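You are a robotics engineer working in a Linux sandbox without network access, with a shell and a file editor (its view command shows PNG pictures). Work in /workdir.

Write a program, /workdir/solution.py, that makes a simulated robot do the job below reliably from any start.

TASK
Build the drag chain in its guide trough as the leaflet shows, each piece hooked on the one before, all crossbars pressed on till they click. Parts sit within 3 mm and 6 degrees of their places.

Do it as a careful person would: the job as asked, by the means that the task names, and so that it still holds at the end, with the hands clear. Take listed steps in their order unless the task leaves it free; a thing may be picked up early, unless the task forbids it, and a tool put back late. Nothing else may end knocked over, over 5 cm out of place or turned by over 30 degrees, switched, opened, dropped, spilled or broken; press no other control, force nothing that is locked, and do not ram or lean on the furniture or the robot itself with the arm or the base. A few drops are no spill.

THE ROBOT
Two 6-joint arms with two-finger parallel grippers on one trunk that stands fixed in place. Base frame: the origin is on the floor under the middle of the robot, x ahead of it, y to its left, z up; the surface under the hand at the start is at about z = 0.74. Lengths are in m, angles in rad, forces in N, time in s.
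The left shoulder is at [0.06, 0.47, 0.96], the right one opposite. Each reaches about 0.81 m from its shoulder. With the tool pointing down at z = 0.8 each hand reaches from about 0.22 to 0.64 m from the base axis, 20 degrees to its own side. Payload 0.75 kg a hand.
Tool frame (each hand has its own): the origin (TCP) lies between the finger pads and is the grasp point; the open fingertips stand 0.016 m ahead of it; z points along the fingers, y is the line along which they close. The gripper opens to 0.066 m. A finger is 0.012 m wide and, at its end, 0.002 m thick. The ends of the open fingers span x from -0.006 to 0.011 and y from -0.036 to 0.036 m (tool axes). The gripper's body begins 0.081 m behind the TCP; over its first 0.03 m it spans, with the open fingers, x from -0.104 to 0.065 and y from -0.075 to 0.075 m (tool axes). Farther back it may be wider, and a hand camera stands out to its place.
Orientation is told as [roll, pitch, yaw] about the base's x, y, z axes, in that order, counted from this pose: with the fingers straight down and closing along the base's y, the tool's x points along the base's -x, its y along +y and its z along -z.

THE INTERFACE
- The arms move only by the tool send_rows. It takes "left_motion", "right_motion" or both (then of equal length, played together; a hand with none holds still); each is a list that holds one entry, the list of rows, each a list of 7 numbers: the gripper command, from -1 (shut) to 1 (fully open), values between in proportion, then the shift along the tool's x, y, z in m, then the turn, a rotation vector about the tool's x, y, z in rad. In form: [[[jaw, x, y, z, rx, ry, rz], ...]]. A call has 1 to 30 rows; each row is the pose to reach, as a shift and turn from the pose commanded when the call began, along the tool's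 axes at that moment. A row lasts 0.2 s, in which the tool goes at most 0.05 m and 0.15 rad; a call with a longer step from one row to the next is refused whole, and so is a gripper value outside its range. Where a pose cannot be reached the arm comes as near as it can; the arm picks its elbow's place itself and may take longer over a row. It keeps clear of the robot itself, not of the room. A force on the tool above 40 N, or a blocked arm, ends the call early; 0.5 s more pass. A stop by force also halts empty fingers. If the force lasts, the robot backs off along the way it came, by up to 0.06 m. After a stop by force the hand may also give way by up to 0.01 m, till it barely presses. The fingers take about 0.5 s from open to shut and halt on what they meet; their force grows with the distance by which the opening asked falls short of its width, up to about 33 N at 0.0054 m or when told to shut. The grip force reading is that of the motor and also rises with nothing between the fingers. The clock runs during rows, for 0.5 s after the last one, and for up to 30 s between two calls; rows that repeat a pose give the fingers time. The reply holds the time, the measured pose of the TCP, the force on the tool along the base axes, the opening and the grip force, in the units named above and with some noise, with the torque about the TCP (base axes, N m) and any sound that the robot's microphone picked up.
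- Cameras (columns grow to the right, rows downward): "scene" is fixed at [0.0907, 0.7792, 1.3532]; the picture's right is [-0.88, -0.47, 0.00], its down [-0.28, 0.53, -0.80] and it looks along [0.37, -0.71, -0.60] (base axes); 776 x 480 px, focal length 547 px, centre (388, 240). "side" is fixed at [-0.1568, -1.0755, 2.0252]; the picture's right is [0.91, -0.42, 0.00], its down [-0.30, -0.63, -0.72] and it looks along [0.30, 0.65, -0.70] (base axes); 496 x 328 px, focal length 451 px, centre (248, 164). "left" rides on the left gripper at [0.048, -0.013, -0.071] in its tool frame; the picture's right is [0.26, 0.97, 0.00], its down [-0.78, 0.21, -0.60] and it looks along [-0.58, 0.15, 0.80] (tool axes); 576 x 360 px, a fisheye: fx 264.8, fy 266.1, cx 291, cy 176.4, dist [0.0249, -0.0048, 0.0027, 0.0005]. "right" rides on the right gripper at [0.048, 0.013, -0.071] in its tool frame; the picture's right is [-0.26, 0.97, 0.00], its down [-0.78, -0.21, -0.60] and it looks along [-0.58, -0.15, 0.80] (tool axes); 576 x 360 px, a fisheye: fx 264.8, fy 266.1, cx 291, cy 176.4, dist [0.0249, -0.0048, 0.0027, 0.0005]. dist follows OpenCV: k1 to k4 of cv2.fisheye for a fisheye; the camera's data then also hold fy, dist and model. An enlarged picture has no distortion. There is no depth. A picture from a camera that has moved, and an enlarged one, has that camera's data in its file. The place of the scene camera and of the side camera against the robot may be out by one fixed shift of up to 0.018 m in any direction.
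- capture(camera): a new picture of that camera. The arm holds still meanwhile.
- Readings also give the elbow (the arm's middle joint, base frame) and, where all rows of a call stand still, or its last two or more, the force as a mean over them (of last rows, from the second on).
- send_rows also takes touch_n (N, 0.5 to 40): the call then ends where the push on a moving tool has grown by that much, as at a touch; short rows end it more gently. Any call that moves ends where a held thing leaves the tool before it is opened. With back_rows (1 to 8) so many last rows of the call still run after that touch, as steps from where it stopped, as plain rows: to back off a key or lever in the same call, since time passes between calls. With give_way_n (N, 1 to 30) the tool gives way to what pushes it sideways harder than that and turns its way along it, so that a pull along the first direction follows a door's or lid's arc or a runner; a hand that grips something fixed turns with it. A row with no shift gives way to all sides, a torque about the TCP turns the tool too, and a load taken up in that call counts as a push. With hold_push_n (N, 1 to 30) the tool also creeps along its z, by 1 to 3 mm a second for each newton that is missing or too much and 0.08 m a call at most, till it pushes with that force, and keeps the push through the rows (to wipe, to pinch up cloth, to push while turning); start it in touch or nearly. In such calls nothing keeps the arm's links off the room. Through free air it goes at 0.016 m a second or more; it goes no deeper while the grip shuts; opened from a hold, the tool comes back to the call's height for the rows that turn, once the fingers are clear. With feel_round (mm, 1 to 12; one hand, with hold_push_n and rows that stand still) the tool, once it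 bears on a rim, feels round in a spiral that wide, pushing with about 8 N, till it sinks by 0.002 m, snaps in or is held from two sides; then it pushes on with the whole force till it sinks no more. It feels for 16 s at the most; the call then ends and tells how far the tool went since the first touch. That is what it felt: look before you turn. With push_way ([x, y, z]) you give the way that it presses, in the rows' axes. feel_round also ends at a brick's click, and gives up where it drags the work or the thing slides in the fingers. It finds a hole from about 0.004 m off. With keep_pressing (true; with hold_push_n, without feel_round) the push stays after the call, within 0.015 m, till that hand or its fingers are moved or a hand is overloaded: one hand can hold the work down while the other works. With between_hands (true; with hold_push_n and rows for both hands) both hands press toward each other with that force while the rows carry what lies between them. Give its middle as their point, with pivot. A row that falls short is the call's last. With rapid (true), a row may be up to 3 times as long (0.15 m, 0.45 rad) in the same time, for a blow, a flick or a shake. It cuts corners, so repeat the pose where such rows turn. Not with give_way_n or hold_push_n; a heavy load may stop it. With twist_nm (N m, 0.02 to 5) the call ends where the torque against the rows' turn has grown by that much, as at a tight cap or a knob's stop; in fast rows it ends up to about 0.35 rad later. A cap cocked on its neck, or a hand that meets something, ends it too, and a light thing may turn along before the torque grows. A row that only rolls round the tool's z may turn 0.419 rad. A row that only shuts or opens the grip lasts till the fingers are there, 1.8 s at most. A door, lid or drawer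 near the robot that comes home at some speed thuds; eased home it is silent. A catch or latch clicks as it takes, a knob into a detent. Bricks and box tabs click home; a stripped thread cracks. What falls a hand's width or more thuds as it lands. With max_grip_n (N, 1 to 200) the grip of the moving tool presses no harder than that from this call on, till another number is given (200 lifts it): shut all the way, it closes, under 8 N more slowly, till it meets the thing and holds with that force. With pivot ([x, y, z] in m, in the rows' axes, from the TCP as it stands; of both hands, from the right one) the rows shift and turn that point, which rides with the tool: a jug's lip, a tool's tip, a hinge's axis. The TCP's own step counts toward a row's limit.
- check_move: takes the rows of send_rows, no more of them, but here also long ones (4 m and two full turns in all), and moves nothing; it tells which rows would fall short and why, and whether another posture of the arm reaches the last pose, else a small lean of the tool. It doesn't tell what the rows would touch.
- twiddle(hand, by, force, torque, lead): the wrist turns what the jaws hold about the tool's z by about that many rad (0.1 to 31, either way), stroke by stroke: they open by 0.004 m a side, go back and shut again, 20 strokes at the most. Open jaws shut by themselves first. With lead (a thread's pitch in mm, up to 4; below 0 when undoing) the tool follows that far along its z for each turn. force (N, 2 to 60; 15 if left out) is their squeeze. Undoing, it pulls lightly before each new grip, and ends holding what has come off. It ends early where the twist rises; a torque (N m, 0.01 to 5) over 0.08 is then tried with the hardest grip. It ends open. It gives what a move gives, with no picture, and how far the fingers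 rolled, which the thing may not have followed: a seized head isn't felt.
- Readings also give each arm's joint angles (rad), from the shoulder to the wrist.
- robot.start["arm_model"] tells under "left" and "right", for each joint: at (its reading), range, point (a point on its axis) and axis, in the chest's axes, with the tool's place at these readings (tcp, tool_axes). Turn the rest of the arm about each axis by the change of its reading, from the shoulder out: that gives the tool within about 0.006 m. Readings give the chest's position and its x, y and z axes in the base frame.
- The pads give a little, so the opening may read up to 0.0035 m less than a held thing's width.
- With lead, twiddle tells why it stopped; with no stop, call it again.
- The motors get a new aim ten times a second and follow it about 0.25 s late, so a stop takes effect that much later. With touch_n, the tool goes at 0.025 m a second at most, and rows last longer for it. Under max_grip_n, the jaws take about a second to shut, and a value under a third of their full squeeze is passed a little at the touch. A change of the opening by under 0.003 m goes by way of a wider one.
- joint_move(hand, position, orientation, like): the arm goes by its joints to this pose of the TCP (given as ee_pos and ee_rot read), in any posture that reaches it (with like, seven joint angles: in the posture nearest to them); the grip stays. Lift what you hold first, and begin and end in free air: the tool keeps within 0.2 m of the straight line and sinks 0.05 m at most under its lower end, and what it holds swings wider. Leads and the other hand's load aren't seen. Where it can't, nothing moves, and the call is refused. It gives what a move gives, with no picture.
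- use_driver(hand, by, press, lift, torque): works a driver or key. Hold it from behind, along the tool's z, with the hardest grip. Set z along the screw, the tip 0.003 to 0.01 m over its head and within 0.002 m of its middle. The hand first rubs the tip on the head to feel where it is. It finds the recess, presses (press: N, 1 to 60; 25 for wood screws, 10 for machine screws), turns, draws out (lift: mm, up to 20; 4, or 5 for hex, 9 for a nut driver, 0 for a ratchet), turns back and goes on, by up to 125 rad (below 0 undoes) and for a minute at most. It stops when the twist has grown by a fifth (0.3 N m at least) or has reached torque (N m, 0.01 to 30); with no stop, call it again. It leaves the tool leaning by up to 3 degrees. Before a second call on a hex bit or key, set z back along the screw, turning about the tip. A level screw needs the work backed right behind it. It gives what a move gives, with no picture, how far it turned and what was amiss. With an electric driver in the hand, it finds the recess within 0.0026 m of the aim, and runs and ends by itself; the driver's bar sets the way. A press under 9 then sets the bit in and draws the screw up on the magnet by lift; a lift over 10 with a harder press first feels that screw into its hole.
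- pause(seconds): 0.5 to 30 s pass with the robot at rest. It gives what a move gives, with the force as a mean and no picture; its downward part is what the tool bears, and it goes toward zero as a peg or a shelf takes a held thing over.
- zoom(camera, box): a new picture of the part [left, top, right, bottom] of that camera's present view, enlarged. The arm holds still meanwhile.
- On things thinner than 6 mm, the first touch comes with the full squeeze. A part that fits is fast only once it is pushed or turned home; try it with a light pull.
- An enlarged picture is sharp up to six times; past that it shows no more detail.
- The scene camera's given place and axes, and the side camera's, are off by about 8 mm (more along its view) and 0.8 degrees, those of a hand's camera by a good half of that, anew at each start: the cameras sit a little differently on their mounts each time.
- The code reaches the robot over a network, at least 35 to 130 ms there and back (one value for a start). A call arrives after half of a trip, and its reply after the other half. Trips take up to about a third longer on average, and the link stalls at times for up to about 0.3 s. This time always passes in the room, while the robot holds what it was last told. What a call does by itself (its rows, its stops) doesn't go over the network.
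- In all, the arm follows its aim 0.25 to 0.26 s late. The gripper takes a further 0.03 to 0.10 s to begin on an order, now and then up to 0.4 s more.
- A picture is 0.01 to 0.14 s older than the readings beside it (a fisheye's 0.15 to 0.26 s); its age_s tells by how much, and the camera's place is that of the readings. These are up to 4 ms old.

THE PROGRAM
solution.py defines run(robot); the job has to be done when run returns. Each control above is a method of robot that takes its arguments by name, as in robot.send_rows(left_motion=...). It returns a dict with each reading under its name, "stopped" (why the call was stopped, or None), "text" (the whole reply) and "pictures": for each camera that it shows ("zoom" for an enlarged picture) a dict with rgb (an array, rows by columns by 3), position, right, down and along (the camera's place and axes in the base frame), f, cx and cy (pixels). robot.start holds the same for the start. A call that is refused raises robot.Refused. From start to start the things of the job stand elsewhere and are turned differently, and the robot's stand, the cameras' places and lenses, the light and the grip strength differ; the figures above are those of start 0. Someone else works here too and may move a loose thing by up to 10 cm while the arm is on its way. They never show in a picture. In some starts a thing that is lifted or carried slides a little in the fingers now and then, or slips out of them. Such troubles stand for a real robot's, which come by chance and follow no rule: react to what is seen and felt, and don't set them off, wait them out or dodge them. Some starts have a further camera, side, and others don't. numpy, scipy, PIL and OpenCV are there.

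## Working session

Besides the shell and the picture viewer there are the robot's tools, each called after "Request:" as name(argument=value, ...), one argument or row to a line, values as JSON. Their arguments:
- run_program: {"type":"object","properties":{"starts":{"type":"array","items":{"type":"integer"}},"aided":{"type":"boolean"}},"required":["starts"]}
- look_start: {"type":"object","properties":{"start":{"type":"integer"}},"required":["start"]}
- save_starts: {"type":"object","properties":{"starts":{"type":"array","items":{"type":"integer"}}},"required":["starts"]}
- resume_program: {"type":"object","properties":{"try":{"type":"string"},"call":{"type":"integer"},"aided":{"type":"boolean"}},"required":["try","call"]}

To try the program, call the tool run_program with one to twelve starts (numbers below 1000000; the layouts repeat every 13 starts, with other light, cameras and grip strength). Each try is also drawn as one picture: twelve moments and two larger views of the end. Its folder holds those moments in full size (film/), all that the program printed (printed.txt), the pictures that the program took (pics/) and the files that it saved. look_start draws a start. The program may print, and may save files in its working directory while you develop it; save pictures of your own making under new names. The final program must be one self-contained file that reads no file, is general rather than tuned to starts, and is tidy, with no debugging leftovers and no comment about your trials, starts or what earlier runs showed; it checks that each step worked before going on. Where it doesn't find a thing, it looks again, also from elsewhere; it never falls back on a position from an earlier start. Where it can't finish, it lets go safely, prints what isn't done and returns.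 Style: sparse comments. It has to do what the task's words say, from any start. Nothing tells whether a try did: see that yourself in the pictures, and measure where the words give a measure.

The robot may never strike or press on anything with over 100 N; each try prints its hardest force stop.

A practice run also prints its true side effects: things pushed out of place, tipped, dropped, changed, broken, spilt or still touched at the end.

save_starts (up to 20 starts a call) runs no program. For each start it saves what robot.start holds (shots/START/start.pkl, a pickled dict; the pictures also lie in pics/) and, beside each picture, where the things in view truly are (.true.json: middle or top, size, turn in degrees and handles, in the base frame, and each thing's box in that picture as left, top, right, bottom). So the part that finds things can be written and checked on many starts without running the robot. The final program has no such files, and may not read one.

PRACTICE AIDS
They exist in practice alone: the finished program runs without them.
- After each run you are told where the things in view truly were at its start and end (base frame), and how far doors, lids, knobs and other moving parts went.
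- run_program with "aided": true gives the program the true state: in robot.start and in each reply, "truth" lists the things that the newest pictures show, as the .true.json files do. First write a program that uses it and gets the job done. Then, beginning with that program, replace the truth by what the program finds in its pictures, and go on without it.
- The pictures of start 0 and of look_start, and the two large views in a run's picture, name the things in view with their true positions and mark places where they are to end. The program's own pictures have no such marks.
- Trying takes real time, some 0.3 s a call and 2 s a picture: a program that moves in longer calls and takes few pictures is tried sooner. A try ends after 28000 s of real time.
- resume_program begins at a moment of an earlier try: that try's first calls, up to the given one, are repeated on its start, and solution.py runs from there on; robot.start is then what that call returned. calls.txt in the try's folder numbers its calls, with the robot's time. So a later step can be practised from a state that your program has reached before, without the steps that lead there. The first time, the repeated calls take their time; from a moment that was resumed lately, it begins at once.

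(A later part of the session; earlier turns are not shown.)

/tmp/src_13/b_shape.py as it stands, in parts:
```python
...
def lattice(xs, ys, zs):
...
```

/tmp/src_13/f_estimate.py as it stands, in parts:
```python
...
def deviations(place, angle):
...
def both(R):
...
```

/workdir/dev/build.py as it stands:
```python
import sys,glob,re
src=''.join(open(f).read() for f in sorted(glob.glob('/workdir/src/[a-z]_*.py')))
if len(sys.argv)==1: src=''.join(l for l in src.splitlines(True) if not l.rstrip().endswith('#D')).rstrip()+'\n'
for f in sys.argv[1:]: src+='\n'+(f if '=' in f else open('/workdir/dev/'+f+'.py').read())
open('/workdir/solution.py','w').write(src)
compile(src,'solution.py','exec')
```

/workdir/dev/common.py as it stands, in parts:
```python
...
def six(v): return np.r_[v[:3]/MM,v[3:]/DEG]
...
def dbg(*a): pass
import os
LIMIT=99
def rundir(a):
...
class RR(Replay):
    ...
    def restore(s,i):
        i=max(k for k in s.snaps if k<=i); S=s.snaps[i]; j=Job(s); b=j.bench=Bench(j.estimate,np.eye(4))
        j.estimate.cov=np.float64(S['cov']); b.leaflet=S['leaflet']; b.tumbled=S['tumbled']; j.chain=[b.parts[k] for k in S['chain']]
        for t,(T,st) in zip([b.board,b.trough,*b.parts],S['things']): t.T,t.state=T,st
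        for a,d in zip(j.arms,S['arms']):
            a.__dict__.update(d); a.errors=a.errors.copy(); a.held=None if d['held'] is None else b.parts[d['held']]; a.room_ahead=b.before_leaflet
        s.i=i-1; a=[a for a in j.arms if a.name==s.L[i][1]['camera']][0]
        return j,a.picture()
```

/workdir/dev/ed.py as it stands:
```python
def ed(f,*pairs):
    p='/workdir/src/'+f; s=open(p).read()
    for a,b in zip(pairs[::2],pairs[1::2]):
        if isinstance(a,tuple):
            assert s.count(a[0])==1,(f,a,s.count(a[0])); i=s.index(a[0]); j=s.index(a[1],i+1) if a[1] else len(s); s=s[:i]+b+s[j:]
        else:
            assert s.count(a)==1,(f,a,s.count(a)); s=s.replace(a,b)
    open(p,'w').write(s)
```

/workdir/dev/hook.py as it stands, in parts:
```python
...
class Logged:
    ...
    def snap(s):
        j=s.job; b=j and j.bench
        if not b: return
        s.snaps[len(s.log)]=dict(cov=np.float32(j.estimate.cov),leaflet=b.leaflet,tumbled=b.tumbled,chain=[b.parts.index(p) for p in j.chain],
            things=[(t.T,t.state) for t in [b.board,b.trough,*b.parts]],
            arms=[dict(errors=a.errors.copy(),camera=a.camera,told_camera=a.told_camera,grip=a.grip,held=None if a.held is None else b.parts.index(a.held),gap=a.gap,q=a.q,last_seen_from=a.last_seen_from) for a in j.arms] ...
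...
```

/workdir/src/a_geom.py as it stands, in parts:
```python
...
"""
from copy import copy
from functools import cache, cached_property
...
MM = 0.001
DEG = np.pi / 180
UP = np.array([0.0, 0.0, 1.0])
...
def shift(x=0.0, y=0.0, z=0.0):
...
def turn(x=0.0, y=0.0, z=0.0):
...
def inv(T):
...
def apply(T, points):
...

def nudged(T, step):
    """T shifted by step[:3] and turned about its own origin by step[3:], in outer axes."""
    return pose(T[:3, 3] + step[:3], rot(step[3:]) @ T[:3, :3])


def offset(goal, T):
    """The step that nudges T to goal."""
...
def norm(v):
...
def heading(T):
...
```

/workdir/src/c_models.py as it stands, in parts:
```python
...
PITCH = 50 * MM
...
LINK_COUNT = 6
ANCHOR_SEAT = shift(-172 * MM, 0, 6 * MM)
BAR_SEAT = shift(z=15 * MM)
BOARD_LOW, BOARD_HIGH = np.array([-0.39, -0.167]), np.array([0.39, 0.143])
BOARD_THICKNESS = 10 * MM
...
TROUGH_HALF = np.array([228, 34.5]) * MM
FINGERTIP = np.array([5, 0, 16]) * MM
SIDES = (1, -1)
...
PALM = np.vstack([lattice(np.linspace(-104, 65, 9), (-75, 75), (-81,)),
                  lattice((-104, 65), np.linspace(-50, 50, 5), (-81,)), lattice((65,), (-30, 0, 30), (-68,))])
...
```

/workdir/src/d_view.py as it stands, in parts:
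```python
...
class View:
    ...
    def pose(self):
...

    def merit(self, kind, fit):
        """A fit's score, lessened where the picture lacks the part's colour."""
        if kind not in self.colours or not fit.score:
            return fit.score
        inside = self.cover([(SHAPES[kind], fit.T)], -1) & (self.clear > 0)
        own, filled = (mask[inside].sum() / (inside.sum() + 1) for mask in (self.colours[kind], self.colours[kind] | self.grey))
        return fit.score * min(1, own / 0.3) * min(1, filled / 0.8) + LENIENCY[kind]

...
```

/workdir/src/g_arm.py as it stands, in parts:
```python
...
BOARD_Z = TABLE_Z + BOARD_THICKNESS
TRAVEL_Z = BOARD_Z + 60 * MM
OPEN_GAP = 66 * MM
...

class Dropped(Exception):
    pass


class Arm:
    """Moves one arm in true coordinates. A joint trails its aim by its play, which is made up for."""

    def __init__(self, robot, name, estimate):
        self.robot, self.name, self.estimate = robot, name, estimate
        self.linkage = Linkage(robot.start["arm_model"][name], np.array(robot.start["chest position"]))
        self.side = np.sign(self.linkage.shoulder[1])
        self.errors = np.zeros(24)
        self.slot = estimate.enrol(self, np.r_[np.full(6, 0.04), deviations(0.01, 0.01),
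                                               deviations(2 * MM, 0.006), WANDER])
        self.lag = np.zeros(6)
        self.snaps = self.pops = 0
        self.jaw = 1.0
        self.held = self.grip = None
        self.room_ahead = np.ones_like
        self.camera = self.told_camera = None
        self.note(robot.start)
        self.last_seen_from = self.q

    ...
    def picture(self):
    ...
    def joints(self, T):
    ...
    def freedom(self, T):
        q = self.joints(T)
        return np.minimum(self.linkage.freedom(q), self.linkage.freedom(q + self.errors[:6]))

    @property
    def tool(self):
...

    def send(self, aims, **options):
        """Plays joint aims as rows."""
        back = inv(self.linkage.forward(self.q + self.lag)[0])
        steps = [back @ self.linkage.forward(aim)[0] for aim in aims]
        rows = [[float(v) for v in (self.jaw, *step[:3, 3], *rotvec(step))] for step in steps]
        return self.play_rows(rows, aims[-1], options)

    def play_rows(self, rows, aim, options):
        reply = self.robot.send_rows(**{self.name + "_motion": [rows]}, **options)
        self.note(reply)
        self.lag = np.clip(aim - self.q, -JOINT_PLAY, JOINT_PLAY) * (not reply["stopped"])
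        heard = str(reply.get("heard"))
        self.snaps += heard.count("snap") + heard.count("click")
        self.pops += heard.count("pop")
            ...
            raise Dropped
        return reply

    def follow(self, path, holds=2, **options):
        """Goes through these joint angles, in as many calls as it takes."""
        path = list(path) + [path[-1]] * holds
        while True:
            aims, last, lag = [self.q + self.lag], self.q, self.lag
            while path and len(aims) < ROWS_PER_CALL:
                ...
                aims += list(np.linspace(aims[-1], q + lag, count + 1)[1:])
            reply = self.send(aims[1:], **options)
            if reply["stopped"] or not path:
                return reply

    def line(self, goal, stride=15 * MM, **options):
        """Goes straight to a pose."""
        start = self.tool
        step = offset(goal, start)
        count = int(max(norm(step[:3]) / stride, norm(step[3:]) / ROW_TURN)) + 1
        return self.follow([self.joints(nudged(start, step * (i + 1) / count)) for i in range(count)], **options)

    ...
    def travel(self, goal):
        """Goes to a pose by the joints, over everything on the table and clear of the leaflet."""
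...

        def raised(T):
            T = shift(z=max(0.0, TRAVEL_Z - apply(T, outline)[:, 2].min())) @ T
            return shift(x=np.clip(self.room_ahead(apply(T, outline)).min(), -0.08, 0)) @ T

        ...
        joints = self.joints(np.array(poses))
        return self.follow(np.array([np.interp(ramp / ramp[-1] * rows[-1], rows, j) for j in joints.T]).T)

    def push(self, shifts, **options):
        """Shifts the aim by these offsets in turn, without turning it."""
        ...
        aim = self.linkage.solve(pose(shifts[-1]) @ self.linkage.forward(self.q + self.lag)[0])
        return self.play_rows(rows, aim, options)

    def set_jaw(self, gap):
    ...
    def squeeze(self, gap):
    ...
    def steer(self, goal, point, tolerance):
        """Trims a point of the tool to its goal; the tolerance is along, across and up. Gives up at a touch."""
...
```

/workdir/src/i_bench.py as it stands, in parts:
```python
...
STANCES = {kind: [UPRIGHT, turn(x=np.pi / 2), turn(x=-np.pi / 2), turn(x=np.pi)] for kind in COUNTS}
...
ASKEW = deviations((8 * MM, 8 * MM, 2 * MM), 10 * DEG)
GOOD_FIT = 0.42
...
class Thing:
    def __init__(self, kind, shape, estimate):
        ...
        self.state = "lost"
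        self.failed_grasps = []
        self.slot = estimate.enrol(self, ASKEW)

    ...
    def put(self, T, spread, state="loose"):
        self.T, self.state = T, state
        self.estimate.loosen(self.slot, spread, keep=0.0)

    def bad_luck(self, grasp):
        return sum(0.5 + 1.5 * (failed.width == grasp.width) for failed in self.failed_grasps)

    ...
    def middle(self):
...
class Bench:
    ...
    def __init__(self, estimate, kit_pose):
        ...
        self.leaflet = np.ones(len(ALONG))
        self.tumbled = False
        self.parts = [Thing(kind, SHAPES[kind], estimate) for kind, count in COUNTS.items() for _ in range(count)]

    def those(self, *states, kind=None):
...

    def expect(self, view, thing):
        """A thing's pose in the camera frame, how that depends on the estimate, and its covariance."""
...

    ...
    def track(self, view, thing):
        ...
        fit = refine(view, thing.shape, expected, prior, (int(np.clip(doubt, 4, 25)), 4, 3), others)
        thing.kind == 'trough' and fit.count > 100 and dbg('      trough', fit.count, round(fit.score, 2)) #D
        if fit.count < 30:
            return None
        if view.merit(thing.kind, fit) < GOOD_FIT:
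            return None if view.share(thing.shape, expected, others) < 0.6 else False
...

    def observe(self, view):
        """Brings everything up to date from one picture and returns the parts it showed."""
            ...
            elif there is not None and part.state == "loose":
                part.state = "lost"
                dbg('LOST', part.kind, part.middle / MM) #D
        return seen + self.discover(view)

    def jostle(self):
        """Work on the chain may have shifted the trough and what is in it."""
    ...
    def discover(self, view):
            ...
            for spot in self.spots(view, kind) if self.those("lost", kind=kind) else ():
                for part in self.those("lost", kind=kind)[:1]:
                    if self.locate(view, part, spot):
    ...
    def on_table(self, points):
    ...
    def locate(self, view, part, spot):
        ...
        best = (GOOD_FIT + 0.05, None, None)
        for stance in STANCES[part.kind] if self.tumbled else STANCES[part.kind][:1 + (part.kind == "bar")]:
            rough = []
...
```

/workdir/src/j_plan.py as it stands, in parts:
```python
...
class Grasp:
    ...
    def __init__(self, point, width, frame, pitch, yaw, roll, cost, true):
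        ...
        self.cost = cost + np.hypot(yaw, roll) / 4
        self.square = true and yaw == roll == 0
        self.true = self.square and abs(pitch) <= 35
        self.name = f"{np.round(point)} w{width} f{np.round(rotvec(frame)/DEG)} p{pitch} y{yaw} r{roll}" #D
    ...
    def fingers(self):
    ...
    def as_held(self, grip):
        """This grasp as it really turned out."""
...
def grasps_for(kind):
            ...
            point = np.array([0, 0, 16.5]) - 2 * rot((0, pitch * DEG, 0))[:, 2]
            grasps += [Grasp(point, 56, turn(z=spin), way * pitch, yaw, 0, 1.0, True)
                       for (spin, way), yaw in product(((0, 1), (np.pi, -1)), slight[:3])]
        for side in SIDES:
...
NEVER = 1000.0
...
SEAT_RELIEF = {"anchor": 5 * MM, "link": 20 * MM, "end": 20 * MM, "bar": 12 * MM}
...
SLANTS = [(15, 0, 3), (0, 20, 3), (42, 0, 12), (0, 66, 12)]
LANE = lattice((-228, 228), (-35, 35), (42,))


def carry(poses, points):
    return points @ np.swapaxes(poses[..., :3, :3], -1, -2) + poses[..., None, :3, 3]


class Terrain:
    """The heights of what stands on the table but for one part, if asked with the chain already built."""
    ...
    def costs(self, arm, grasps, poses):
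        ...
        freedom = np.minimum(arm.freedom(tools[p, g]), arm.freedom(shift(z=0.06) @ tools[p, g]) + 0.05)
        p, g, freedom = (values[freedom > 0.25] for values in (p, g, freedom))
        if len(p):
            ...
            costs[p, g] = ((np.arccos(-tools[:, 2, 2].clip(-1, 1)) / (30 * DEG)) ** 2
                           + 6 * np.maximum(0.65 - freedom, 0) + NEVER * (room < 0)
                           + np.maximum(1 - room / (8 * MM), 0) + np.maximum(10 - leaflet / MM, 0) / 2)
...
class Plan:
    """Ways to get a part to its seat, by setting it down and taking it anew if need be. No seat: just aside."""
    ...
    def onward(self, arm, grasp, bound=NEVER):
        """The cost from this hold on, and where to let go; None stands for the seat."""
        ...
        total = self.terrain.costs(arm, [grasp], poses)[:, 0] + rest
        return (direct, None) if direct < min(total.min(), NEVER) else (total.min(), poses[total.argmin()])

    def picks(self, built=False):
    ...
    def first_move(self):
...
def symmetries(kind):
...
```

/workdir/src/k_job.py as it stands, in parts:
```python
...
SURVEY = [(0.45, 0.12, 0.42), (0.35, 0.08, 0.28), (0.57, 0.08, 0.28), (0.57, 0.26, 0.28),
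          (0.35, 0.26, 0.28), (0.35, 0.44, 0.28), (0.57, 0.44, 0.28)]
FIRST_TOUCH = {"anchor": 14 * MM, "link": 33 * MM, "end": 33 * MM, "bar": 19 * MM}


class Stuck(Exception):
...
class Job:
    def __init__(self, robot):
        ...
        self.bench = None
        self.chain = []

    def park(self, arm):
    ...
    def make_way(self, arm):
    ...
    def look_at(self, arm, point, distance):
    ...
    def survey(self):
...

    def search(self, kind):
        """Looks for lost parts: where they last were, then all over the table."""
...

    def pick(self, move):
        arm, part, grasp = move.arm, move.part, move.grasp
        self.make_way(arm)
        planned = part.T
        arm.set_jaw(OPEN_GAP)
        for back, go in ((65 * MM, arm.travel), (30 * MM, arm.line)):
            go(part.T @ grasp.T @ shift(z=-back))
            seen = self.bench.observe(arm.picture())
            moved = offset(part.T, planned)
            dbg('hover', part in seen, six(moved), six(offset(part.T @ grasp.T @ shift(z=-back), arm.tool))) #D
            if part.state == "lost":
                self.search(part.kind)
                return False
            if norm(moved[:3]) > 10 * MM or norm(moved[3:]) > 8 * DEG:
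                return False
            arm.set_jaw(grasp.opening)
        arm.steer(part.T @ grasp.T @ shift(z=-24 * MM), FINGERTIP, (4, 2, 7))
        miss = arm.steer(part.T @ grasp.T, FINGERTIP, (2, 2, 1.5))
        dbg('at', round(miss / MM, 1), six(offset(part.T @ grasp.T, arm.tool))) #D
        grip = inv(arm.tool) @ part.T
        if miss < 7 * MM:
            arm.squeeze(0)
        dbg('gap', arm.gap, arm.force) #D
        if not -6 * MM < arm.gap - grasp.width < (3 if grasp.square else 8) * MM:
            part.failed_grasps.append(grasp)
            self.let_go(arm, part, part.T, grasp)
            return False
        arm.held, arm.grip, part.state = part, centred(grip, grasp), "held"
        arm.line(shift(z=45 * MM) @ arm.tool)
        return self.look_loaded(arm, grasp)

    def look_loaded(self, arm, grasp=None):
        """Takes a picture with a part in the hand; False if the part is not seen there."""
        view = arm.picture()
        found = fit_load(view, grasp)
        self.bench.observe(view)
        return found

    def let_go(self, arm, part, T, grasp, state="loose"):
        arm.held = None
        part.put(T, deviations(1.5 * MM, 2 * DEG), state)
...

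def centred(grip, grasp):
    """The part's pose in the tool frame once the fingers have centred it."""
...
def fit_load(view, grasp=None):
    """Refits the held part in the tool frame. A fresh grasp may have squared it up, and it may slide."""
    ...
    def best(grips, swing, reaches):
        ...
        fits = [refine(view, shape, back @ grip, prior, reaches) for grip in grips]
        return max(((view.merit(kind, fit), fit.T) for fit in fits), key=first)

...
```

```bash
cd /workdir; cp -r src src_v14; cat > /tmp/p.py <<'E'
exec(open('/workdir/dev/ed.py').read())
ed('a_geom.py','from copy import copy','from contextlib import suppress\nfrom copy import copy')
ed('c_models.py',('PALM = ','HAND = '),'''PALM = np.vstack([lattice((-30, 30), (-75, -50, 50, 75), (-81,)), lattice((0,), (-75, 75), (-81,)),
                  lattice((-104, -80, -55), (-35, 0, 35), (-92,)), lattice((65,), (-35, 0, 35), (-62,))])
PALM_WAKE = np.vstack([PALM - (0, 0, back * MM) for back in (0, 35, 70, 100)])
STAND_FRONT, STAND_TOP = 0.185, 0.85
''')
ed('d_view.py','def merit(self, kind, fit):','def merit(self, kind, fit, trust=0.0):',
 "lessened where the picture lacks the part's colour.","lessened down to the share `trust` where the picture lacks the part's colour.",
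 'fit.score * min(1, own / 0.3) * min(1, filled / 0.8)','fit.score * max(trust, min(1, own / 0.3) * min(1, filled / 0.8))')
ed('g_arm.py',('class Dropped','class Arm'),'''class Mishap(Exception):
    """A part was dropped, or the arm met something."""


''',
 'self.snaps = self.pops = 0','self.clicks = 0',
 'self.held = self.grip = None','self.held = self.grip = self.grasp = None',
 '''        return np.minimum(self.linkage.freedom(q), self.linkage.freedom(q + self.errors[:6]))
''','''        x, _, z = np.moveaxis(carry(T, PALM_WAKE), -1, 0)
        clear = ((x > STAND_FRONT) | (z > STAND_TOP)).all(-1)
        return np.minimum(self.linkage.freedom(q), self.linkage.freedom(q + self.errors[:6])) * clear
''',
 ('        self.snaps += heard','        return reply\n\n    def follow'),'''        self.clicks += heard.count("snap") + heard.count("click") - heard.count("pop")
        if self.held is not None and self.gap < MM:
            self.held.put(self.tool @ self.grip, ASKEW, "lost")
            self.held.tumbled, self.held = True, None
            raise Mishap
        if reply["stopped"]:
            raise Mishap
''',
 '''            reply = self.send(aims[1:], **options)
            if reply["stopped"] or not path:
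                return reply
''','''            self.send(aims[1:])
''','        while True:\n            aims, last','        while path:\n            aims, last',
 'def follow(self, path, holds=2, **options):','def follow(self, path):','[path[-1]] * holds','[path[-1]] * 2',
 'def send(self, aims, **options):','def send(self, aims):','return self.play_rows(rows, aims[-1], options)','self.play_rows(rows, aims[-1])',
 'def play_rows(self, rows, aim, options):','def play_rows(self, rows, aim):','[rows]}, **options)','[rows]})','        return reply\n\n    def follow','\n    def follow',
 'def line(self, goal, stride=15 * MM, **options):','def line(self, goal):','norm(step[:3]) / stride','norm(step[:3]) / (15 * MM)',
 'return self.follow([self.joints(nudged(start, step * (i + 1) / count)) for i in range(count)], **options)','self.follow([self.joints(nudged(start, step * (i + 1) / count)) for i in range(count)])',
 '''            T = shift(z=max(0.0, TRAVEL_Z - apply(T, outline)[:, 2].min())) @ T
''','''            x, _, z = apply(T, outline).T
            floor = np.interp(x, (STAND_FRONT, STAND_FRONT + 0.03), (STAND_TOP + 0.01, TRAVEL_Z))
            T = shift(z=max(0.0, (floor - z).max())) @ T
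''','return self.follow(np.array([np.interp','self.follow(np.array([np.interp',
 'def push(self, shifts, **options):','def push(self, shifts):','return self.play_rows(rows, aim, options)','self.play_rows(rows, aim)')
ed('j_plan.py',('def carry(','class Terrain'),'',
 '0, 1.0, True)\n','0, 1.0, False)\n',
 'self.square = true and yaw == roll == 0\n        self.true = self.square and abs(pitch) <= 35','self.square = yaw == roll == 0 and cost < 2\n        self.true = true and self.square and abs(pitch) <= 35',
 'LANE = lattice((-228, 228), (-35, 35), (42,))','LANE = lattice((-232, 232), (-39, 39), (48,))',
 'values[freedom > 0.25]','values[freedom > 0.1]',
 '+ 6 * np.maximum(0.65 - freedom, 0) + NEVER * (room < 0)','+ 6 * np.maximum(0.65 - freedom, 0) + 100 * np.maximum(0.28 - freedom, 0) + NEVER * (room < 0)',
 '''        return (direct, None) if direct < min(total.min(), NEVER) else (total.min(), poses[total.argmin()])
''','''        if direct < min(total.min(), NEVER):
            return direct, None
        return total.min(), poses[total.argmin()]
''')
ed('a_geom.py','def nudged(','''def carry(poses, points):
    return points @ np.swapaxes(poses[..., :3, :3], -1, -2) + poses[..., None, :3, 3]


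def nudged(''')
ed('i_bench.py','        self.failed_grasps = []\n','        self.tumbled, self.unchecked = False, True\n        self.failed_grasps = []\n',
 'self.T, self.state = T, state','self.T, self.state, self.unchecked = T, state, True',
 'sum(0.5 + 1.5 * (failed.width == grasp.width) for','sum(0.5 + 1.5 * (failed.width == grasp.width) + 3 * (failed is grasp) for',
 '        self.tumbled = False\n        self.parts','        self.parts',
 'view.merit(thing.kind, fit) < GOOD_FIT','view.merit(thing.kind, fit, 0.85) < GOOD_FIT',
 '                part.state = "lost"\n','                part.state, part.unchecked = "lost", True\n',
 'if self.tumbled else STANCES','if part.tumbled else STANCES',
 'for part in self.those("lost", kind=kind)[:1]:','for part in sorted(self.those("lost", kind=kind), key=lambda part: norm(part.middle - spot))[:1]:',
 '    def expect(self','''    def in_lane(self, part):
        points = apply(inv(self.trough.T) @ part.T, part.shape.points)[:, :2]
        return (np.abs(points) < TROUGH_HALF + 3 * MM).all(1).any()

    def expect(self''',
 "        thing.kind == 'trough' and fit.count > 100 and dbg('      trough', fit.count, round(fit.score, 2)) #D\n","        thing.kind == 'trough' and fit.count > 200 and fit.score < .35 and dbg('      trough', fit.count, round(fit.score, 2)) #D\n")
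ed('k_job.py','"bar": 19 * MM}\n','"bar": 21 * MM}\nBAR_LEAN = 10 * DEG\n',
('    def search(self','    def pick(self'),'''    def search(self):
        """Looks for lost parts: where they last were, then all over the table."""
        lost = self.bench.those("lost")
        places = [part.middle[:2] for part in lost * 2 if self.bench.on_table(part.middle)]
        grid = [np.array([x, side * y]) for side in SIDES for x, y, _ in SURVEY]
        for place in places + sorted(grid, key=lambda place: norm(place - lost[0].middle[:2])):
            x, y = place + self.chance.uniform(-0.03, 0.03, 2)
            dbg('SEARCH', [part.kind for part in self.bench.those("lost")], round(x, 2), round(y, 2)) #D
            self.look_over(np.array([x, y, BOARD_Z]), 0.24)
            for part in self.bench.those("lost"):
                part.tumbled, part.unchecked = True, False
            if not self.bench.those("lost"):
                return

    def look_over(self, point, distance):
        arm = max(self.arms, key=lambda arm: arm.side * point[1])
        arm.set_jaw(OPEN_GAP)
        return self.bench.observe(self.look_at(arm, point, distance))

''',
('    def pick(self','def centred('),'''    def pick(self, move):
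        arm, part, grasp = move.arm, move.part, move.grasp
        self.make_way(arm)
        planned = part.T
        arm.set_jaw(OPEN_GAP)
        for back, go in ((65 * MM, arm.travel), (30 * MM, arm.line)):
            go(part.T @ grasp.T @ shift(z=-back))
            seen = self.bench.observe(arm.picture())
            moved = offset(part.T, planned)
            dbg('hover', part in seen, six(moved), six(offset(part.T @ grasp.T @ shift(z=-back), arm.tool))) #D
            if part.state == "lost" or norm(moved[:3]) > 10 * MM or norm(moved[3:]) > 8 * DEG:
                return False
            arm.set_jaw(grasp.opening)
        arm.steer(part.T @ grasp.T @ shift(z=-24 * MM), FINGERTIP, (4, 2, 7))
        miss = arm.steer(part.T @ grasp.T, FINGERTIP, (2, 2, 1.5))
        dbg('at', round(miss / MM, 1), six(offset(part.T @ grasp.T, arm.tool))) #D
        grip = inv(arm.tool) @ part.T
        if miss < 7 * MM:
            arm.squeeze(0)
        dbg('gap', arm.gap, arm.force) #D
        arm.held, arm.grasp = part, grasp
        if not -6 * MM < arm.gap - grasp.width < (3 if grasp.square else 8) * MM:
            self.let_go(arm, part.T)
            return False
        arm.grip, part.state = centred(grip, grasp), "held"
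        arm.line(shift(z=45 * MM) @ arm.tool)
        self.look_loaded(arm, grasp)
        return True

    def look_loaded(self, arm, grasp=None):
        """Takes a picture with a part in the hand; False if the part is not seen there."""
        view = arm.picture()
        found = fit_load(view, grasp)
        self.bench.observe(view)
        return found

    def let_go(self, arm, T, state="loose"):
        """Leaves the held part at T and draws back. True if it is then seen there."""
        part, arm.held = arm.held, None
        part.put(T, deviations(1.5 * MM, 2 * DEG), state)
        arm.squeeze(arm.grasp.opening)
        arm.push(np.outer([4, 10, 20, 35, 50, 55, 55], -arm.tool[:3, 2]) * MM)
        return part in self.bench.observe(arm.picture())

    def put_down(self, arm, T):
        part = arm.held
        dbg('put down', T[:3, 3] / MM) #D
        arm.travel(shift(z=45 * MM) @ T @ inv(arm.grip))
        self.look_loaded(arm)
        arm.line(shift(z=14 * MM) @ T @ inv(arm.grip))
        arm.steer(T @ inv(arm.grip), apply(arm.grip, part.shape.middle), (5, 5, 1.2))
        self.let_go(arm, arm.tool @ arm.grip)
        dbg('PARKED', part.state, six(offset(part.T, T))) #D

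    def empty_hands(self):
        for arm in self.arms:
            if arm.held is not None:
                cost, stop = Plan(self.bench, self.arms, [arm.held]).onward(arm, arm.grasp.as_held(arm.grip))
                self.put_down(arm, stop if cost < NEVER else arm.held.T)

    def seat(self, kind, index):
        """Where a part goes, given where the pieces before it have come to lie."""
        trough = self.bench.trough.T @ ANCHOR_SEAT
        if kind == "anchor":
            return trough
        if kind == "bar":
            link = inv(trough) @ self.chain[index].T
            x, y, _ = apply(link, (0, 0, 27 * MM))
            return trough @ shift(x, y) @ turn(z=heading(link)) @ BAR_SEAT
        x, y, _ = apply(inv(trough) @ self.chain[index - 1].T, (PITCH / 2, 0, 17 * MM))
        return trough @ shift(x + PITCH / 2, y)

    def slack(self, kind, index):
        """How far to draw a part along the trough so that the play of the joints does not add up."""
        along = (inv(self.bench.trough.T @ ANCHOR_SEAT) @ self.seat(kind, index))[0, 3]
        return np.clip(index * PITCH - along, -1.5 * MM, 1.5 * MM)

    def sits(self, part, index):
        misses = [offset(part.T, self.seat(part.kind, index) @ flip) for flip in symmetries(part.kind)]
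        miss = min(misses, key=norm)
        dbg('FITTED', part.kind, index, six(both(inv(self.bench.trough.T)) @ miss), apply(inv(self.bench.trough.T @ ANCHOR_SEAT), part.T[:3, 3]) / MM, self.clicks) #D
        return norm(miss[:2]) < 4 * MM and miss[2] < (7 if part.kind == "bar" else 4) * MM and norm(miss[3:]) < 6 * DEG

    def fit(self, arm, index):
        """Lowers the held part into its seat and lets go. True if it is then seen to sit there."""
        part, kind = arm.held, arm.held.kind

        def goal(flip, way, height=0.0):
            return shift(z=height) @ self.seat(kind, index) @ leaning(way) @ flip @ inv(arm.grip)

        flip = max(symmetries(kind), key=lambda flip: arm.freedom(goal(flip, 0)))
        way = max(SIDES, key=lambda way: arm.freedom(goal(flip, way))) if kind == "bar" else 0
        touch = FIRST_TOUCH[kind]
        arm.travel(goal(flip, way, touch + 32 * MM))
        for _ in range(3):
            if not self.look_loaded(arm) or not arm.grasp.as_held(arm.grip).true:
                return False
            arm.line(goal(flip, way, touch + 14 * MM))
            if norm(offset(goal(flip, way), arm.tool)[3:]) > 1.2 * DEG:
                arm.line(goal(flip, way, touch + 11 * MM))
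            self.look_loaded(arm)
            dbg('line', way, six(offset(goal(flip, way, touch), arm.tool))) #D
            descent, slack = Descent(arm, self.bench.trough.T), self.slack(kind, index)
            if kind == "bar":
                down = descent.insert_bar(goal(flip, way), goal(flip, 0), way, slack)
            else:
                down = descent.hook_on(goal(flip, 0), slack)
            self.bench.jostle()
            if down:
                seen = self.let_go(arm, self.seat(kind, index) @ flip, "fitted")
                seen = seen or descent.clicked or part in self.look_over(part.middle, 0.17)
                if seen and self.sits(part, index) or descent.clicked:
                    return True
                part.state = "loose" if seen else "lost"
                return False
            arm.push(np.outer([5, 10, 20, 30, 30], UP) * MM)
            arm.line(goal(flip, way, touch + 32 * MM))
        return False

    @property
    def clicks(self):
        return sum(arm.clicks for arm in self.arms)

    def press(self, index):
        """Presses on a crossbar with the shut fingers."""
        grasps = [grasp for grasp in grasps_for("bar") if grasp.true]
        above, terrain = shift(z=SEAT_RELIEF["bar"]) @ self.seat("bar", index), Terrain(self.bench)
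        costs = np.array([terrain.costs(arm, grasps, [above])[0] for arm in self.arms])
        arm, grasp = list(product(self.arms, grasps))[costs.argmin()]
        dbg('PRESS', index, arm.name, grasp.name, self.clicks) #D
        self.make_way(arm)
        arm.set_jaw(grasp.opening)
        arm.travel(shift(z=45 * MM) @ above @ grasp.T)
        self.bench.observe(arm.picture())
        goal = shift(z=8 * MM) @ self.seat("bar", index) @ grasp.T
        arm.set_jaw(0)
        arm.line(shift(z=18 * MM) @ goal)
        Descent(arm, self.bench.trough.T).press_home(goal, FINGERTIP, 24)
        self.bench.jostle()
        arm.push(np.outer([5, 15, 30, 45, 45], UP) * MM)

    def secure_bars(self, count):
        """Presses the crossbars, last one first, till a click has been heard for each."""
        for index in range(count, 0, -1):
            if self.clicks < count:
                self.press(index)

    def carry_out(self, move, index):
        """Makes one move; True if it ends with the part in its seat."""
        arm, part = move.arm, move.part
        dbg('MOVE', part.kind, index if move.plan.seat is not None else None, arm.name, round(move.cost, 1), part.middle / MM, move.grasp.name) #D
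        part.failed_grasps.append(move.grasp)
        if not self.pick(move):
            return False
        cost, stop = move.plan.onward(arm, move.grasp.as_held(arm.grip))
        if stop is None:
            return self.fit(arm, index)
        self.put_down(arm, stop if cost < NEVER else part.T)
        if cost < NEVER:
            part.failed_grasps.clear()
        return False

    def must_move(self, part):
        """True of a part that lies in the chain's way, or that the finished chain would shield from the hands."""
        plan = Plan(self.bench, self.arms, [part])
        now, later = (min((move.cost for move in plan.picks(built)), default=NEVER) for built in (False, True))
        return self.bench.in_lane(part) or later > now + 3

    def next_move(self, kind, index):
        bench = self.bench
        if any(part.unchecked for part in bench.those("lost")) or not bench.those("loose", kind=kind):
            self.search()
        for part in bench.those("loose"):
            if part.unchecked and (part.kind != "anchor") and self.must_move(part):
                move = Plan(bench, self.arms, [part]).first_move()
                if move:
                    return move
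            part.unchecked = False
        parts = bench.those("loose", kind=kind)
        move = parts and Plan(bench, self.arms, parts, self.seat(kind, index)).first_move()
        for part, other in product(parts, bench.those("loose")):
            if not move and other.kind != kind and norm(other.middle - part.middle) < 0.1:
                move = Plan(bench, self.arms, [other]).first_move()
        if parts and not move:
            self.look_over(parts[0].middle, 0.17)
        return move

    def install(self, kind, index):
        idle = 0
        for _ in range(16):
            with suppress(Mishap):
                self.empty_hands()
                move = self.next_move(kind, index)
                idle += not move
                if idle > 2:
                    raise Stuck(f"no {kind} was found within reach")
                if move and self.carry_out(move, index):
                    return move.part
        raise Stuck(f"the {kind} would not go in")

    def build(self):
        self.survey()
        for index, kind in enumerate(["anchor"] + ["link"] * LINK_COUNT + ["end"]):
            if index > LIMIT: break #D
            self.chain.append(self.install(kind, index))
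        for index in range(1, LINK_COUNT + 1):
            if index > LIMIT: break #D
            self.bars.append(self.install("bar", index))
            self.secure_bars(index)


def leaning(way):
    """A crossbar tipped about its underside, with the low edge this way along the chain."""
    return pose(BAR_UNDERSIDE) @ turn(y=way * BAR_LEAN) @ pose(-BAR_UNDERSIDE)


''','        self.chain = []\n','        self.chain, self.bars = [], []\n        self.chance = np.random.default_rng(0)\n',
'view.merit(kind, fit), fit.T)','view.merit(kind, fit, 0.85), fit.T)',
('FIRST_TOUCH = {','BAR_LEAN'),'')
ed('c_models.py','BOARD_LOW, BOARD_HIGH = ','BAR_UNDERSIDE = np.array([0, 0, 12]) * MM\nBOARD_LOW, BOARD_HIGH = ')
open('/workdir/src/j_touch.py','w').write('''# ---------------------------------------------------------------- fitting by feel

FIRST_TOUCH = {"anchor": 14 * MM, "link": 33 * MM, "end": 33 * MM, "bar": 21 * MM}


class Descent:
    """Lowers a point of the tool to its goal in small steps. Vectors are along, across and up from the trough."""

    def __init__(self, arm, trough):
        self.arm, self.axes = arm, trough[:3, :3].T
        self.clicks_before = arm.clicks
        self.free_forces = [arm.force]
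        self.stirs = 0

    @property
    def clicked(self):
        return self.arm.clicks > self.clicks_before

    @property
    def force(self):
        return self.axes @ (self.arm.force - np.median(self.free_forces, 0))

    def steps(self, goal, point, free_above, limit=32):
        """Yields the sideways miss, the height and the load before each step, till there is a click."""
        for _ in range(limit):
            miss = self.axes @ self.arm.miss(goal, point)
            dbg('  sink', self.stirs, -miss / MM, self.force, self.arm.clicks - self.clicks_before) #D
            if self.clicked:
                return
            if -miss[2] > free_above + 2 * MM:
                self.free_forces.append(self.arm.force)
            yield miss[:2], -miss[2], self.force[2]

    def step(self, miss, down, detour=()):
        step = np.r_[np.clip(0.6 * miss, -5 * MM, 5 * MM) * (np.abs(miss) > 0.4 * MM), -down]
        self.arm.push(np.array([step / 2, *(step + point for point in detour), step, step]) @ self.axes)

    def stir(self, miss, load):
        """Circles a part that is held up. False once that is of no more use."""
        self.stirs += 1
        if self.stirs > 5 or load > 20:
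            return False
        angles = np.linspace(0, 3 * np.pi, 13)
        radii = (2 + 0.6 * self.stirs) * MM * np.minimum(2 * np.sin(angles / 3), 1)
        self.step(miss, 2 * MM * (load < 6), np.c_[radii * np.cos(angles), radii * np.sin(angles), 0 * radii])
        return True

    def ease(self):
        self.arm.push([UP * max(self.force[2] - 2, 0) / 2 * MM] * 2)

    def hook_on(self, goal, slack):
        """True once the held piece is down."""
        hooks = apply(self.arm.grip, (-PITCH / 2, 0, 0))
        for miss, height, load in self.steps(goal, hooks, FIRST_TOUCH[self.arm.held.kind]):
            if height < 4.5 * MM and load > 3.5 or height < -3 * MM:
                self.ease()
                return True
            miss[0] += slack * (height < 12 * MM)
            if load < 3 or height < 4.5 * MM:
                self.step(miss, 4 * MM)
            elif not self.stir(miss, load):
                break
        return False

    def insert_bar(self, leaning, upright, way, slack):
        """Sets the low edge of the leaning bar in the notch, slides it along till it drops in, and rights it."""
        underside = apply(self.arm.grip, BAR_UNDERSIDE)
        for miss, height, load in self.steps(leaning, underside, FIRST_TOUCH["bar"]):
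            if height < 11 * MM and load > 2.5 or height < 4 * MM:
                break
            miss[0] -= way * 3.5 * MM
            if load < 3:
                self.step(miss, (4 if height > 12 * MM else 2.5) * MM)
            elif not self.stir(miss, load):
                return False
        rim = height
        dbg('  sweep') #D
        for miss, height, load in self.steps(leaning, underside, np.inf, 10):
            if height < max(rim - 3 * MM, 4 * MM):
                break
            if way * miss[0] < -4 * MM or way * self.force[0] < -9:
                self.step(np.array([-way * 8 * MM, 0]), 0)
                break
            self.step(np.array([way * 4 * MM, miss[1]]), 1.5 * MM * (load < 5))
        if not self.clicked:
            dbg('  right') #D
            self.arm.line(pose((slack, 0, height - 2 * MM) @ self.axes) @ upright)
        return self.press_home(pose(slack * self.axes[0]) @ upright, underside, PRESS) < 6 * MM or self.clicked

    def press_home(self, goal, point, force):
        """Presses till it clicks, with this force at most, and returns the height that was reached."""
        height = 0.0
        for miss, height, load in self.steps(goal, point, 8 * MM):
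            if load > force or height < -5 * MM:
                break
            self.step(miss, 3 * MM)
        self.ease()
        return height


''')
E
python3 /tmp/p.py; sed -i 's/leaflet=b.leaflet,tumbled=b.tumbled,/leaflet=b.leaflet,tumbled=[p.tumbled for p in b.parts],/; s/^LIMIT=99/LIMIT=99; PRESS=14/' dev/hook.py; sed -i "s/b.tumbled=S\['tumbled'\]; /[setattr(p,'tumbled',t) for p,t in zip(b.parts,np.broadcast_to(S['tumbled'],14))]; /; s/^LIMIT=99/LIMIT=99; PRESS=14/" dev/common.py; cat dev/t_plan.py; python3 -m pyflakes --version
```

```text
exec(open('/workdir/dev/common.py').read())
def surveyed(run):
    f='/tmp/sv_'+run.split('/')[-1]+'.pkl'
    R=Replay(run); j=Job(R); arms=j.arms
    if os.path.exists(f):
        S=pickle.load(open(f,'rb')); B=j.bench=Bench(j.estimate,np.eye(4)); B.leaflet=S[0]
        for t,(T,st) in zip([B.board,B.trough,*B.parts],S[1]): t.T,t.state=T,st
        for a,e in zip(arms,S[2]): a.errors=e
        return j
    V=list(R.views(arms)); V=V[9:]+V[1:8]; it=iter(V)
    j.look_at=lambda *a:next(it)
    for a in arms: a.picture=lambda:0
    j.survey(); B=j.bench
    pickle.dump((B.leaflet,[(t.T,t.state) for t in [B.board,B.trough,*B.parts]],[a.errors for a in arms]),open(f,'wb'))
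    return j
for run in sorted(glob.glob('runs/012_*')):
    s=int(run.split('start')[1])
    if len(sys.argv)>1 and str(s) not in sys.argv: continue
    j=surveyed(run); n=[0]; t0=time.time(); print(s,'layout',s%13,'lost',[p.kind for p in j.bench.those('lost')])
    def co(m,index=None):
        n[0]+=1; c,stop=m.plan.onward(m.arm,m.grasp)
        if m.cost>7 or stop is not None: print('  ',m.part.kind,index,round(m.cost,1),m.part.middle,m.arm.name,m.grasp.name,None if stop is None else (stop[:2,3],round(stop[2,2],1)))
        if stop is None: m.part.T=j.seat(m.part.kind,index); m.part.state='fitted'; return True
        m.part.T=stop
    j.carry_out=co; j.survey=lambda:0
    try: j.build()
    except Stuck as e: print('  STUCK',e)
    print('  moves',n,'time',round(time.time()-t0))
python3.13: No module named pyflakes
```

```bash
cd /workdir; cat > /tmp/p.py <<'E'
exec(open('/workdir/dev/ed.py').read())
ed('k_job.py','''            if part.unchecked and (part.kind != "anchor") and self.must_move(part):
                move = Plan(bench, self.arms, [part]).first_move()
''','''            if part.unchecked and self.must_move(part):
                move = Plan(bench, self.arms, [part], self.seat(kind, index) if part.kind == kind else None).first_move()
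''')
E
python3 /tmp/p.py; cat > dev/t_plan.py <<'E'
exec(open('/workdir/dev/common.py').read())
for a in sys.argv[1:]:
    R=RR(a); j,v=R.restore(min(R.snaps)); n=[0]; t0=time.time(); s=int(a.split('_')[1]); print(s,'layout',s%13,'lost',[p.kind for p in j.bench.those('lost')])
    def co(m,index=None):
        n[0]+=1; c,stop=m.plan.onward(m.arm,m.grasp)
        if m.cost>7 or stop is not None: print('  ',m.part.kind,index,round(m.cost,1),m.part.middle,m.arm.name[0],m.grasp.name.split(']',1)[1].replace(' ','')[:40],None if stop is None else (stop[:2,3],round(float(stop[2,2]),1)))
        if stop is None: m.part.T=j.seat(m.part.kind,index); m.part.state='fitted'; return True
        m.part.T=stop; m.part.unchecked=True
    j.carry_out=co; j.survey=lambda:0; j.search=lambda:0; j.look_over=lambda *a:0
    try: j.build_=0; j.secure_bars=lambda i:0; j.build()
    except Stuck as e: print('  STUCK',e)
    print('  moves',n,'time',round(time.time()-t0))
E
python3 dev/t_plan.py 14_100 14_101 14_102 14_103 14_104 14_106 14_108 14_109
```

```text
100 layout 9 lost []
   link 6 9.1 [ 0.67 -0.31  0.76] r w56f[0.0.0.]p10y0r14 (array([ 0.44, -0.26]), 1.0)
   end 7 8.5 [ 0.59 -0.14  0.77] r w56f[0.0.0.]p0y0r14 (array([ 0.42, -0.28]), 1.0)
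   bar 6 13.6 [ 0.3  -0.05  0.75] r w56f[0.0.0.]p-90y0r0 (array([ 0.51, -0.31]), 0.0)
   bar 6 9.6 [ 0.5  -0.31  0.76] r w56f[0.0.0.]p-50y0r0 (array([ 0.37, -0.14]), 1.0)
  moves [18] time 14
101 layout 10 lost []
   link 6 6.9 [ 0.59 -0.16  0.77] r w56f[0.0.0.]p10y0r7 (array([ 0.44, -0.28]), 1.0)
   end 7 28.5 [ 0.64 -0.    0.77] l w8f[0.0.180.]p-50y30r30 (array([0.4 , 0.04]), 1.0)
   bar 3 4.1 [ 0.4  -0.09  0.76] r w13f[-0.-0.-90.]p0y0r0 (array([ 0.36, -0.01]), 1.0)
   bar 5 13.5 [ 0.32 -0.37  0.75] r w56f[0.0.180.]p50y0r0 (array([ 0.42, -0.02]), 1.0)
   bar 6 15.6 [0.64 0.14 0.75] l w13f[0.0.90.]p-60y-15r0 (array([ 0.39, -0.01]), 1.0)
  moves [19] time 10
102 layout 11 lost []
   anchor 0 8.3 [ 0.56 -0.05  0.77] r w56f[0.0.180.]p30y0r0 (array([0.38, 0.1 ]), 1.0)
   end 0 4.2 [ 0.57 -0.17  0.77] r w56f[0.0.180.]p20y0r0 (array([ 0.38, -0.1 ]), 1.0)
   link 5 3.8 [0.54 0.3  0.76] l w56f[0.0.180.]p0y0r0 (array([0.38, 0.02]), 1.0)
   link 6 8.3 [0.61 0.17 0.77] l w56f[0.0.0.]p-20y0r-7 (array([0.39, 0.01]), 1.0)
  moves [18] time 9
103 layout 12 lost ['end']
   anchor 0 3.9 [ 0.57 -0.15  0.77] r w56f[0.0.0.]p-20y0r0 (array([0.36, 0.07]), 1.0)
   link 5 6.3 [0.66 0.25 0.76] l w56f[0.0.180.]p30y0r0 (array([ 0.36, -0.07]), 1.0)
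   link 6 8.7 [0.58 0.1  0.77] l w56f[0.0.0.]p20y7r-7 (array([ 0.36, -0.07]), 1.0)
  STUCK no end was found within reach
  moves [10] time 6
104 layout 0 lost []
   end 7 9.4 [ 0.55 -0.02  0.77] r w56f[0.0.0.]p20y0r7 (array([ 0.45, -0.29]), 1.0)
   bar 6 14.8 [ 0.61 -0.25  0.75] r w56f[0.0.180.]p105y0r0 (array([ 0.49, -0.31]), 0.0)
   bar 6 9.3 [ 0.48 -0.31  0.76] r w56f[0.0.0.]p-50y0r0 (array([ 0.33, -0.14]), 1.0)
  moves [17] time 8
106 layout 2 lost []
   anchor 0 16.0 [0.64 0.2  0.77] l w8f[0.0.0.]p30y15r-15 (array([0.38, 0.03]), 1.0)
   link 3 3.1 [ 0.58 -0.33  0.76] r w56f[0.0.0.]p10y0r0 (array([0.36, 0.01]), 1.0)
   link 4 3.4 [ 0.48 -0.2   0.77] r w56f[0.0.180.]p0y0r0 (array([ 0.36, -0.02]), 1.0)
   link 5 7.6 [0.69 0.38 0.76] l w56f[0.0.0.]p20y0r0 (array([0.55, 0.36]), 1.0)
   link 6 12.2 [ 0.65 -0.21  0.76] r w56f[0.0.180.]p30y7r-14 (array([ 0.52, -0.21]), 1.0)
   bar 4 3.6 [ 0.35 -0.17  0.76] r w13f[0.0.90.]p0y0r0 (array([ 0.36, -0.02]), 1.0)
  moves [20] time 11
108 layout 4 lost []
   bar 0 8.9 [ 0.58 -0.01  0.76] l w13f[-0.-0.-90.]p40y0r0 (array([0.4 , 0.07]), 1.0)
   link 6 8.3 [ 0.66 -0.29  0.76] r w56f[0.0.0.]p-30y0r7 (array([ 0.43, -0.25]), 1.0)
  moves [16] time 7
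109 layout 5 lost []
   link 5 3.2 [0.34 0.32 0.77] l w56f[0.0.0.]p10y0r0 (array([ 0.36, -0.  ]), 1.0)
   link 6 5.6 [0.63 0.27 0.77] l w56f[0.0.0.]p20y0r0 (array([ 0.36, -0.  ]), 1.0)
   end 7 10.1 [ 0.6  -0.11  0.77] r w56f[0.0.0.]p20y-7r14 (array([ 0.54, -0.36]), 1.0)
   bar 6 8.1 [ 0.45 -0.47  0.75] r w56f[0.0.0.]p-45y0r0 (array([ 0.38, -0.17]), 1.0)
  moves [18] time 9
```

```bash
cd /workdir; cat > dev/x_press.py <<'E'
_ib=Descent.insert_bar; _n=[0]
def _insert(s,*a):
    global PRESS
    _n[0]+=1; PRESS=-9 if _n[0]%3==0 else 14
    return _ib(s,*a)
Descent.insert_bar=_insert
E
python3 dev/build.py hook x_press
```

```text
(no output)
```

Request:
run_program(
  starts=[100,103,109],
  aided=true,
)

```text
start 100: the program ran to its end; ended at 808 s after 592 calls; force stops 0; side effects: none; picture: runs/016_start100/film.png
truly, at the start (base frame, m): blue anchor bracket middle [0.583, 0.098, 0.767], turned 122.0 degrees; orange end bracket middle [0.591, -0.141, 0.767], turned -57.0 degrees; loose chain link middle [0.376, 0.451, 0.763], turned -43.0 degrees; loose chain link middle [0.477, 0.388, 0.767], turned -91.0 degrees; loose chain link middle [0.577, 0.281, 0.767], turned -114.0 degrees; loose chain link middle [0.329, -0.213, 0.767], turned -82.0 degrees; loose chain link middle [0.665, -0.308, 0.757], turned -90.0 degrees; loose chain link middle [0.467, -0.33, 0.767], turned 56.0 degrees; white crossbar middle [0.306, 0.172, 0.755], turned 27.0 degrees; white crossbar middle [0.305, 0.289, 0.75], turned 11.0 degrees; white crossbar middle [0.368, -0.128, 0.76], turned -150.0 degrees; white crossbar middle [0.375, 0.11, 0.76], turned 98.0 degrees; white crossbar middle [0.298, -0.051, 0.747], turned -163.0 degrees; white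 crossbar middle [0.296, 0.044, 0.75], turned 166.0 degrees; chain kit board middle [0.47, 0.035, 0.745], turned -90.0 degrees; guide trough middle [0.482, 0.035, 0.76], turned -90.0 degrees
truly, at the end (base frame, m): blue anchor bracket middle [0.48, 0.208, 0.773], turned -90.0 degrees; orange end bracket middle [0.48, -0.146, 0.773], turned -90.0 degrees; loose chain link middle [0.48, 0.056, 0.773], turned -90.0 degrees; loose chain link middle [0.48, 0.156, 0.773], turned -90.0 degrees; loose chain link middle [0.48, 0.106, 0.773], turned -90.0 degrees; loose chain link middle [0.48, -0.045, 0.773], turned -90.0 degrees; loose chain link middle [0.48, -0.095, 0.773], turned -90.0 degrees; loose chain link middle [0.48, 0.005, 0.773], turned -90.0 degrees; white crossbar middle [0.48, 0.056, 0.782], turned -90.0 degrees; white crossbar middle [0.48, 0.005, 0.782], turned -90.0 degrees; white crossbar middle [0.48, -0.045, 0.782], turned -90.0 degrees; white crossbar middle [0.48, 0.156, 0.782], turned -90.0 degrees; white crossbar middle [0.48, -0.095, 0.782], turned 90.0 degrees; white crossbar middle [0.48, 0.106, 0.782], turned 90.0 degrees; chain kit board middle [0.47, 0.035, 0.745], turned -90.0 degrees; guide trough middle [0.481, 0.035, 0.76], turned -90.0 degrees

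start 103: the program ran to its end; ended at 1224 s after 683 calls; force stops 3, the hardest at 45 N; side effects: none; picture: runs/016_start103/film.png
truly, at the start (base frame, m): blue anchor bracket middle [0.58, -0.151, 0.767], turned 7.0 degrees; orange end bracket middle [0.606, -0.237, 0.767], turned -170.0 degrees; loose chain link middle [0.586, 0.099, 0.767], turned 87.0 degrees; loose chain link middle [0.483, 0.304, 0.767], turned 86.0 degrees; loose chain link middle [0.66, 0.254, 0.76], turned -58.0 degrees; loose chain link middle [0.435, -0.417, 0.767], turned -128.0 degrees; loose chain link middle [0.368, -0.271, 0.767], turned 134.0 degrees; loose chain link middle [0.639, -0.448, 0.764], turned 165.0 degrees; white crossbar middle [0.35, 0.301, 0.76], turned -179.0 degrees; white crossbar middle [0.391, 0.163, 0.76], turned -173.0 degrees; white crossbar middle [0.293, 0.114, 0.75], turned -174.0 degrees; white crossbar middle [0.384, -0.003, 0.76], turned 101.0 degrees; white crossbar middle [0.329, -0.136, 0.76], turned -132.0 degrees; white crossbar middle [0.314, -0.187, 0.755], turned -102.0 degrees; guide trough middle [0.482, -0.065, 0.76], turned -90.0 degrees; chain kit board middle [0.47, -0.065, 0.745], turned -90.0 degrees
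truly, at the end (base frame, m): blue anchor bracket middle [0.064, -0.201, 0.062], turned -70.0 degrees; orange end bracket middle [0.565, -0.346, 0.783], turned 104.0 degrees; loose chain link middle [0.374, -0.054, 0.767], turned 17.0 degrees; loose chain link middle [0.415, -0.393, 0.778], turned 101.0 degrees; loose chain link middle [0.479, -0.137, 0.773], turned -90.0 degrees; loose chain link middle [0.479, -0.187, 0.773], turned -91.0 degrees; loose chain link middle [0.523, -0.367, 0.767], turned -54.0 degrees; loose chain link middle [0.451, -0.336, 0.771], turned 60.0 degrees; white crossbar middle [0.349, 0.301, 0.76], turned 178.0 degrees; white crossbar middle [0.391, 0.163, 0.76], turned -172.0 degrees; white crossbar middle [0.293, 0.114, 0.75], turned -174.0 degrees; white crossbar middle [0.362, 0.011, 0.757], turned -116.0 degrees; white crossbar middle [0.329, -0.136, 0.76], turned -134.0 degrees; white crossbar middle [0.314, -0.186, 0.755], turned -102.0 degrees; green wiping cloth middle [0.458, 0.518, 0.759], its own corners [[0.433, 0.587, 0.741], [0.37, 0.507, 0.759], [0.408, 0.48, 0.759], [0.521, 0.6, 0.741]], 28% lying open; chain leaflet middle [0.78, -0.131, 0.873], turned -88.0 degrees
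Not done: the end would not go in

start 109: the program ran to its end; ended at 919 s after 620 calls; force stops 0; side effects: none; picture: runs/016_start109/film.png
truly, at the start (base frame, m): blue anchor bracket middle [0.324, -0.076, 0.767], turned 1.0 degrees; orange end bracket middle [0.6, -0.112, 0.767], turned -77.0 degrees; loose chain link middle [0.336, 0.201, 0.767], turned 6.0 degrees; loose chain link middle [0.335, 0.313, 0.767], turned -14.0 degrees; loose chain link middle [0.627, 0.263, 0.767], turned -140.0 degrees; loose chain link middle [0.341, -0.316, 0.767], turned -169.0 degrees; loose chain link middle [0.348, -0.426, 0.767], turned -145.0 degrees; loose chain link middle [0.55, -0.478, 0.762], turned -54.0 degrees; white crossbar middle [0.302, -0.216, 0.75], turned 17.0 degrees; white crossbar middle [0.516, 0.244, 0.76], turned -168.0 degrees; white crossbar middle [0.402, -0.138, 0.76], turned 4.0 degrees; white crossbar middle [0.296, 0.089, 0.75], turned -174.0 degrees; white crossbar middle [0.602, -0.206, 0.76], turned -118.0 degrees; white crossbar middle [0.447, -0.472, 0.747], turned -89.0 degrees; guide trough middle [0.482, -0.065, 0.76], turned -90.0 degrees; chain kit board middle [0.47, -0.065, 0.745], turned -90.0 degrees
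truly, at the end (base frame, m): blue anchor bracket middle [0.482, 0.108, 0.773], turned -90.0 degrees; orange end bracket middle [0.483, -0.242, 0.773], turned -90.0 degrees; loose chain link middle [0.482, 0.057, 0.773], turned -90.0 degrees; loose chain link middle [0.483, -0.142, 0.773], turned -90.0 degrees; loose chain link middle [0.483, -0.192, 0.773], turned -90.0 degrees; loose chain link middle [0.482, -0.042, 0.773], turned -90.0 degrees; loose chain link middle [0.483, -0.092, 0.773], turned -90.0 degrees; loose chain link middle [0.482, 0.007, 0.773], turned -90.0 degrees; white crossbar middle [0.483, -0.092, 0.782], turned 90.0 degrees; white crossbar middle [0.482, 0.057, 0.782], turned -90.0 degrees; white crossbar middle [0.482, -0.042, 0.782], turned -90.0 degrees; white crossbar middle [0.482, 0.007, 0.782], turned 90.0 degrees; white crossbar middle [0.483, -0.142, 0.782], turned -90.0 degrees; white crossbar middle [0.483, -0.192, 0.782], turned -90.0 degrees; guide trough middle [0.482, -0.065, 0.76], turned -90.0 degrees; chain kit board middle [0.47, -0.065, 0.745], turned -90.0 degrees
```

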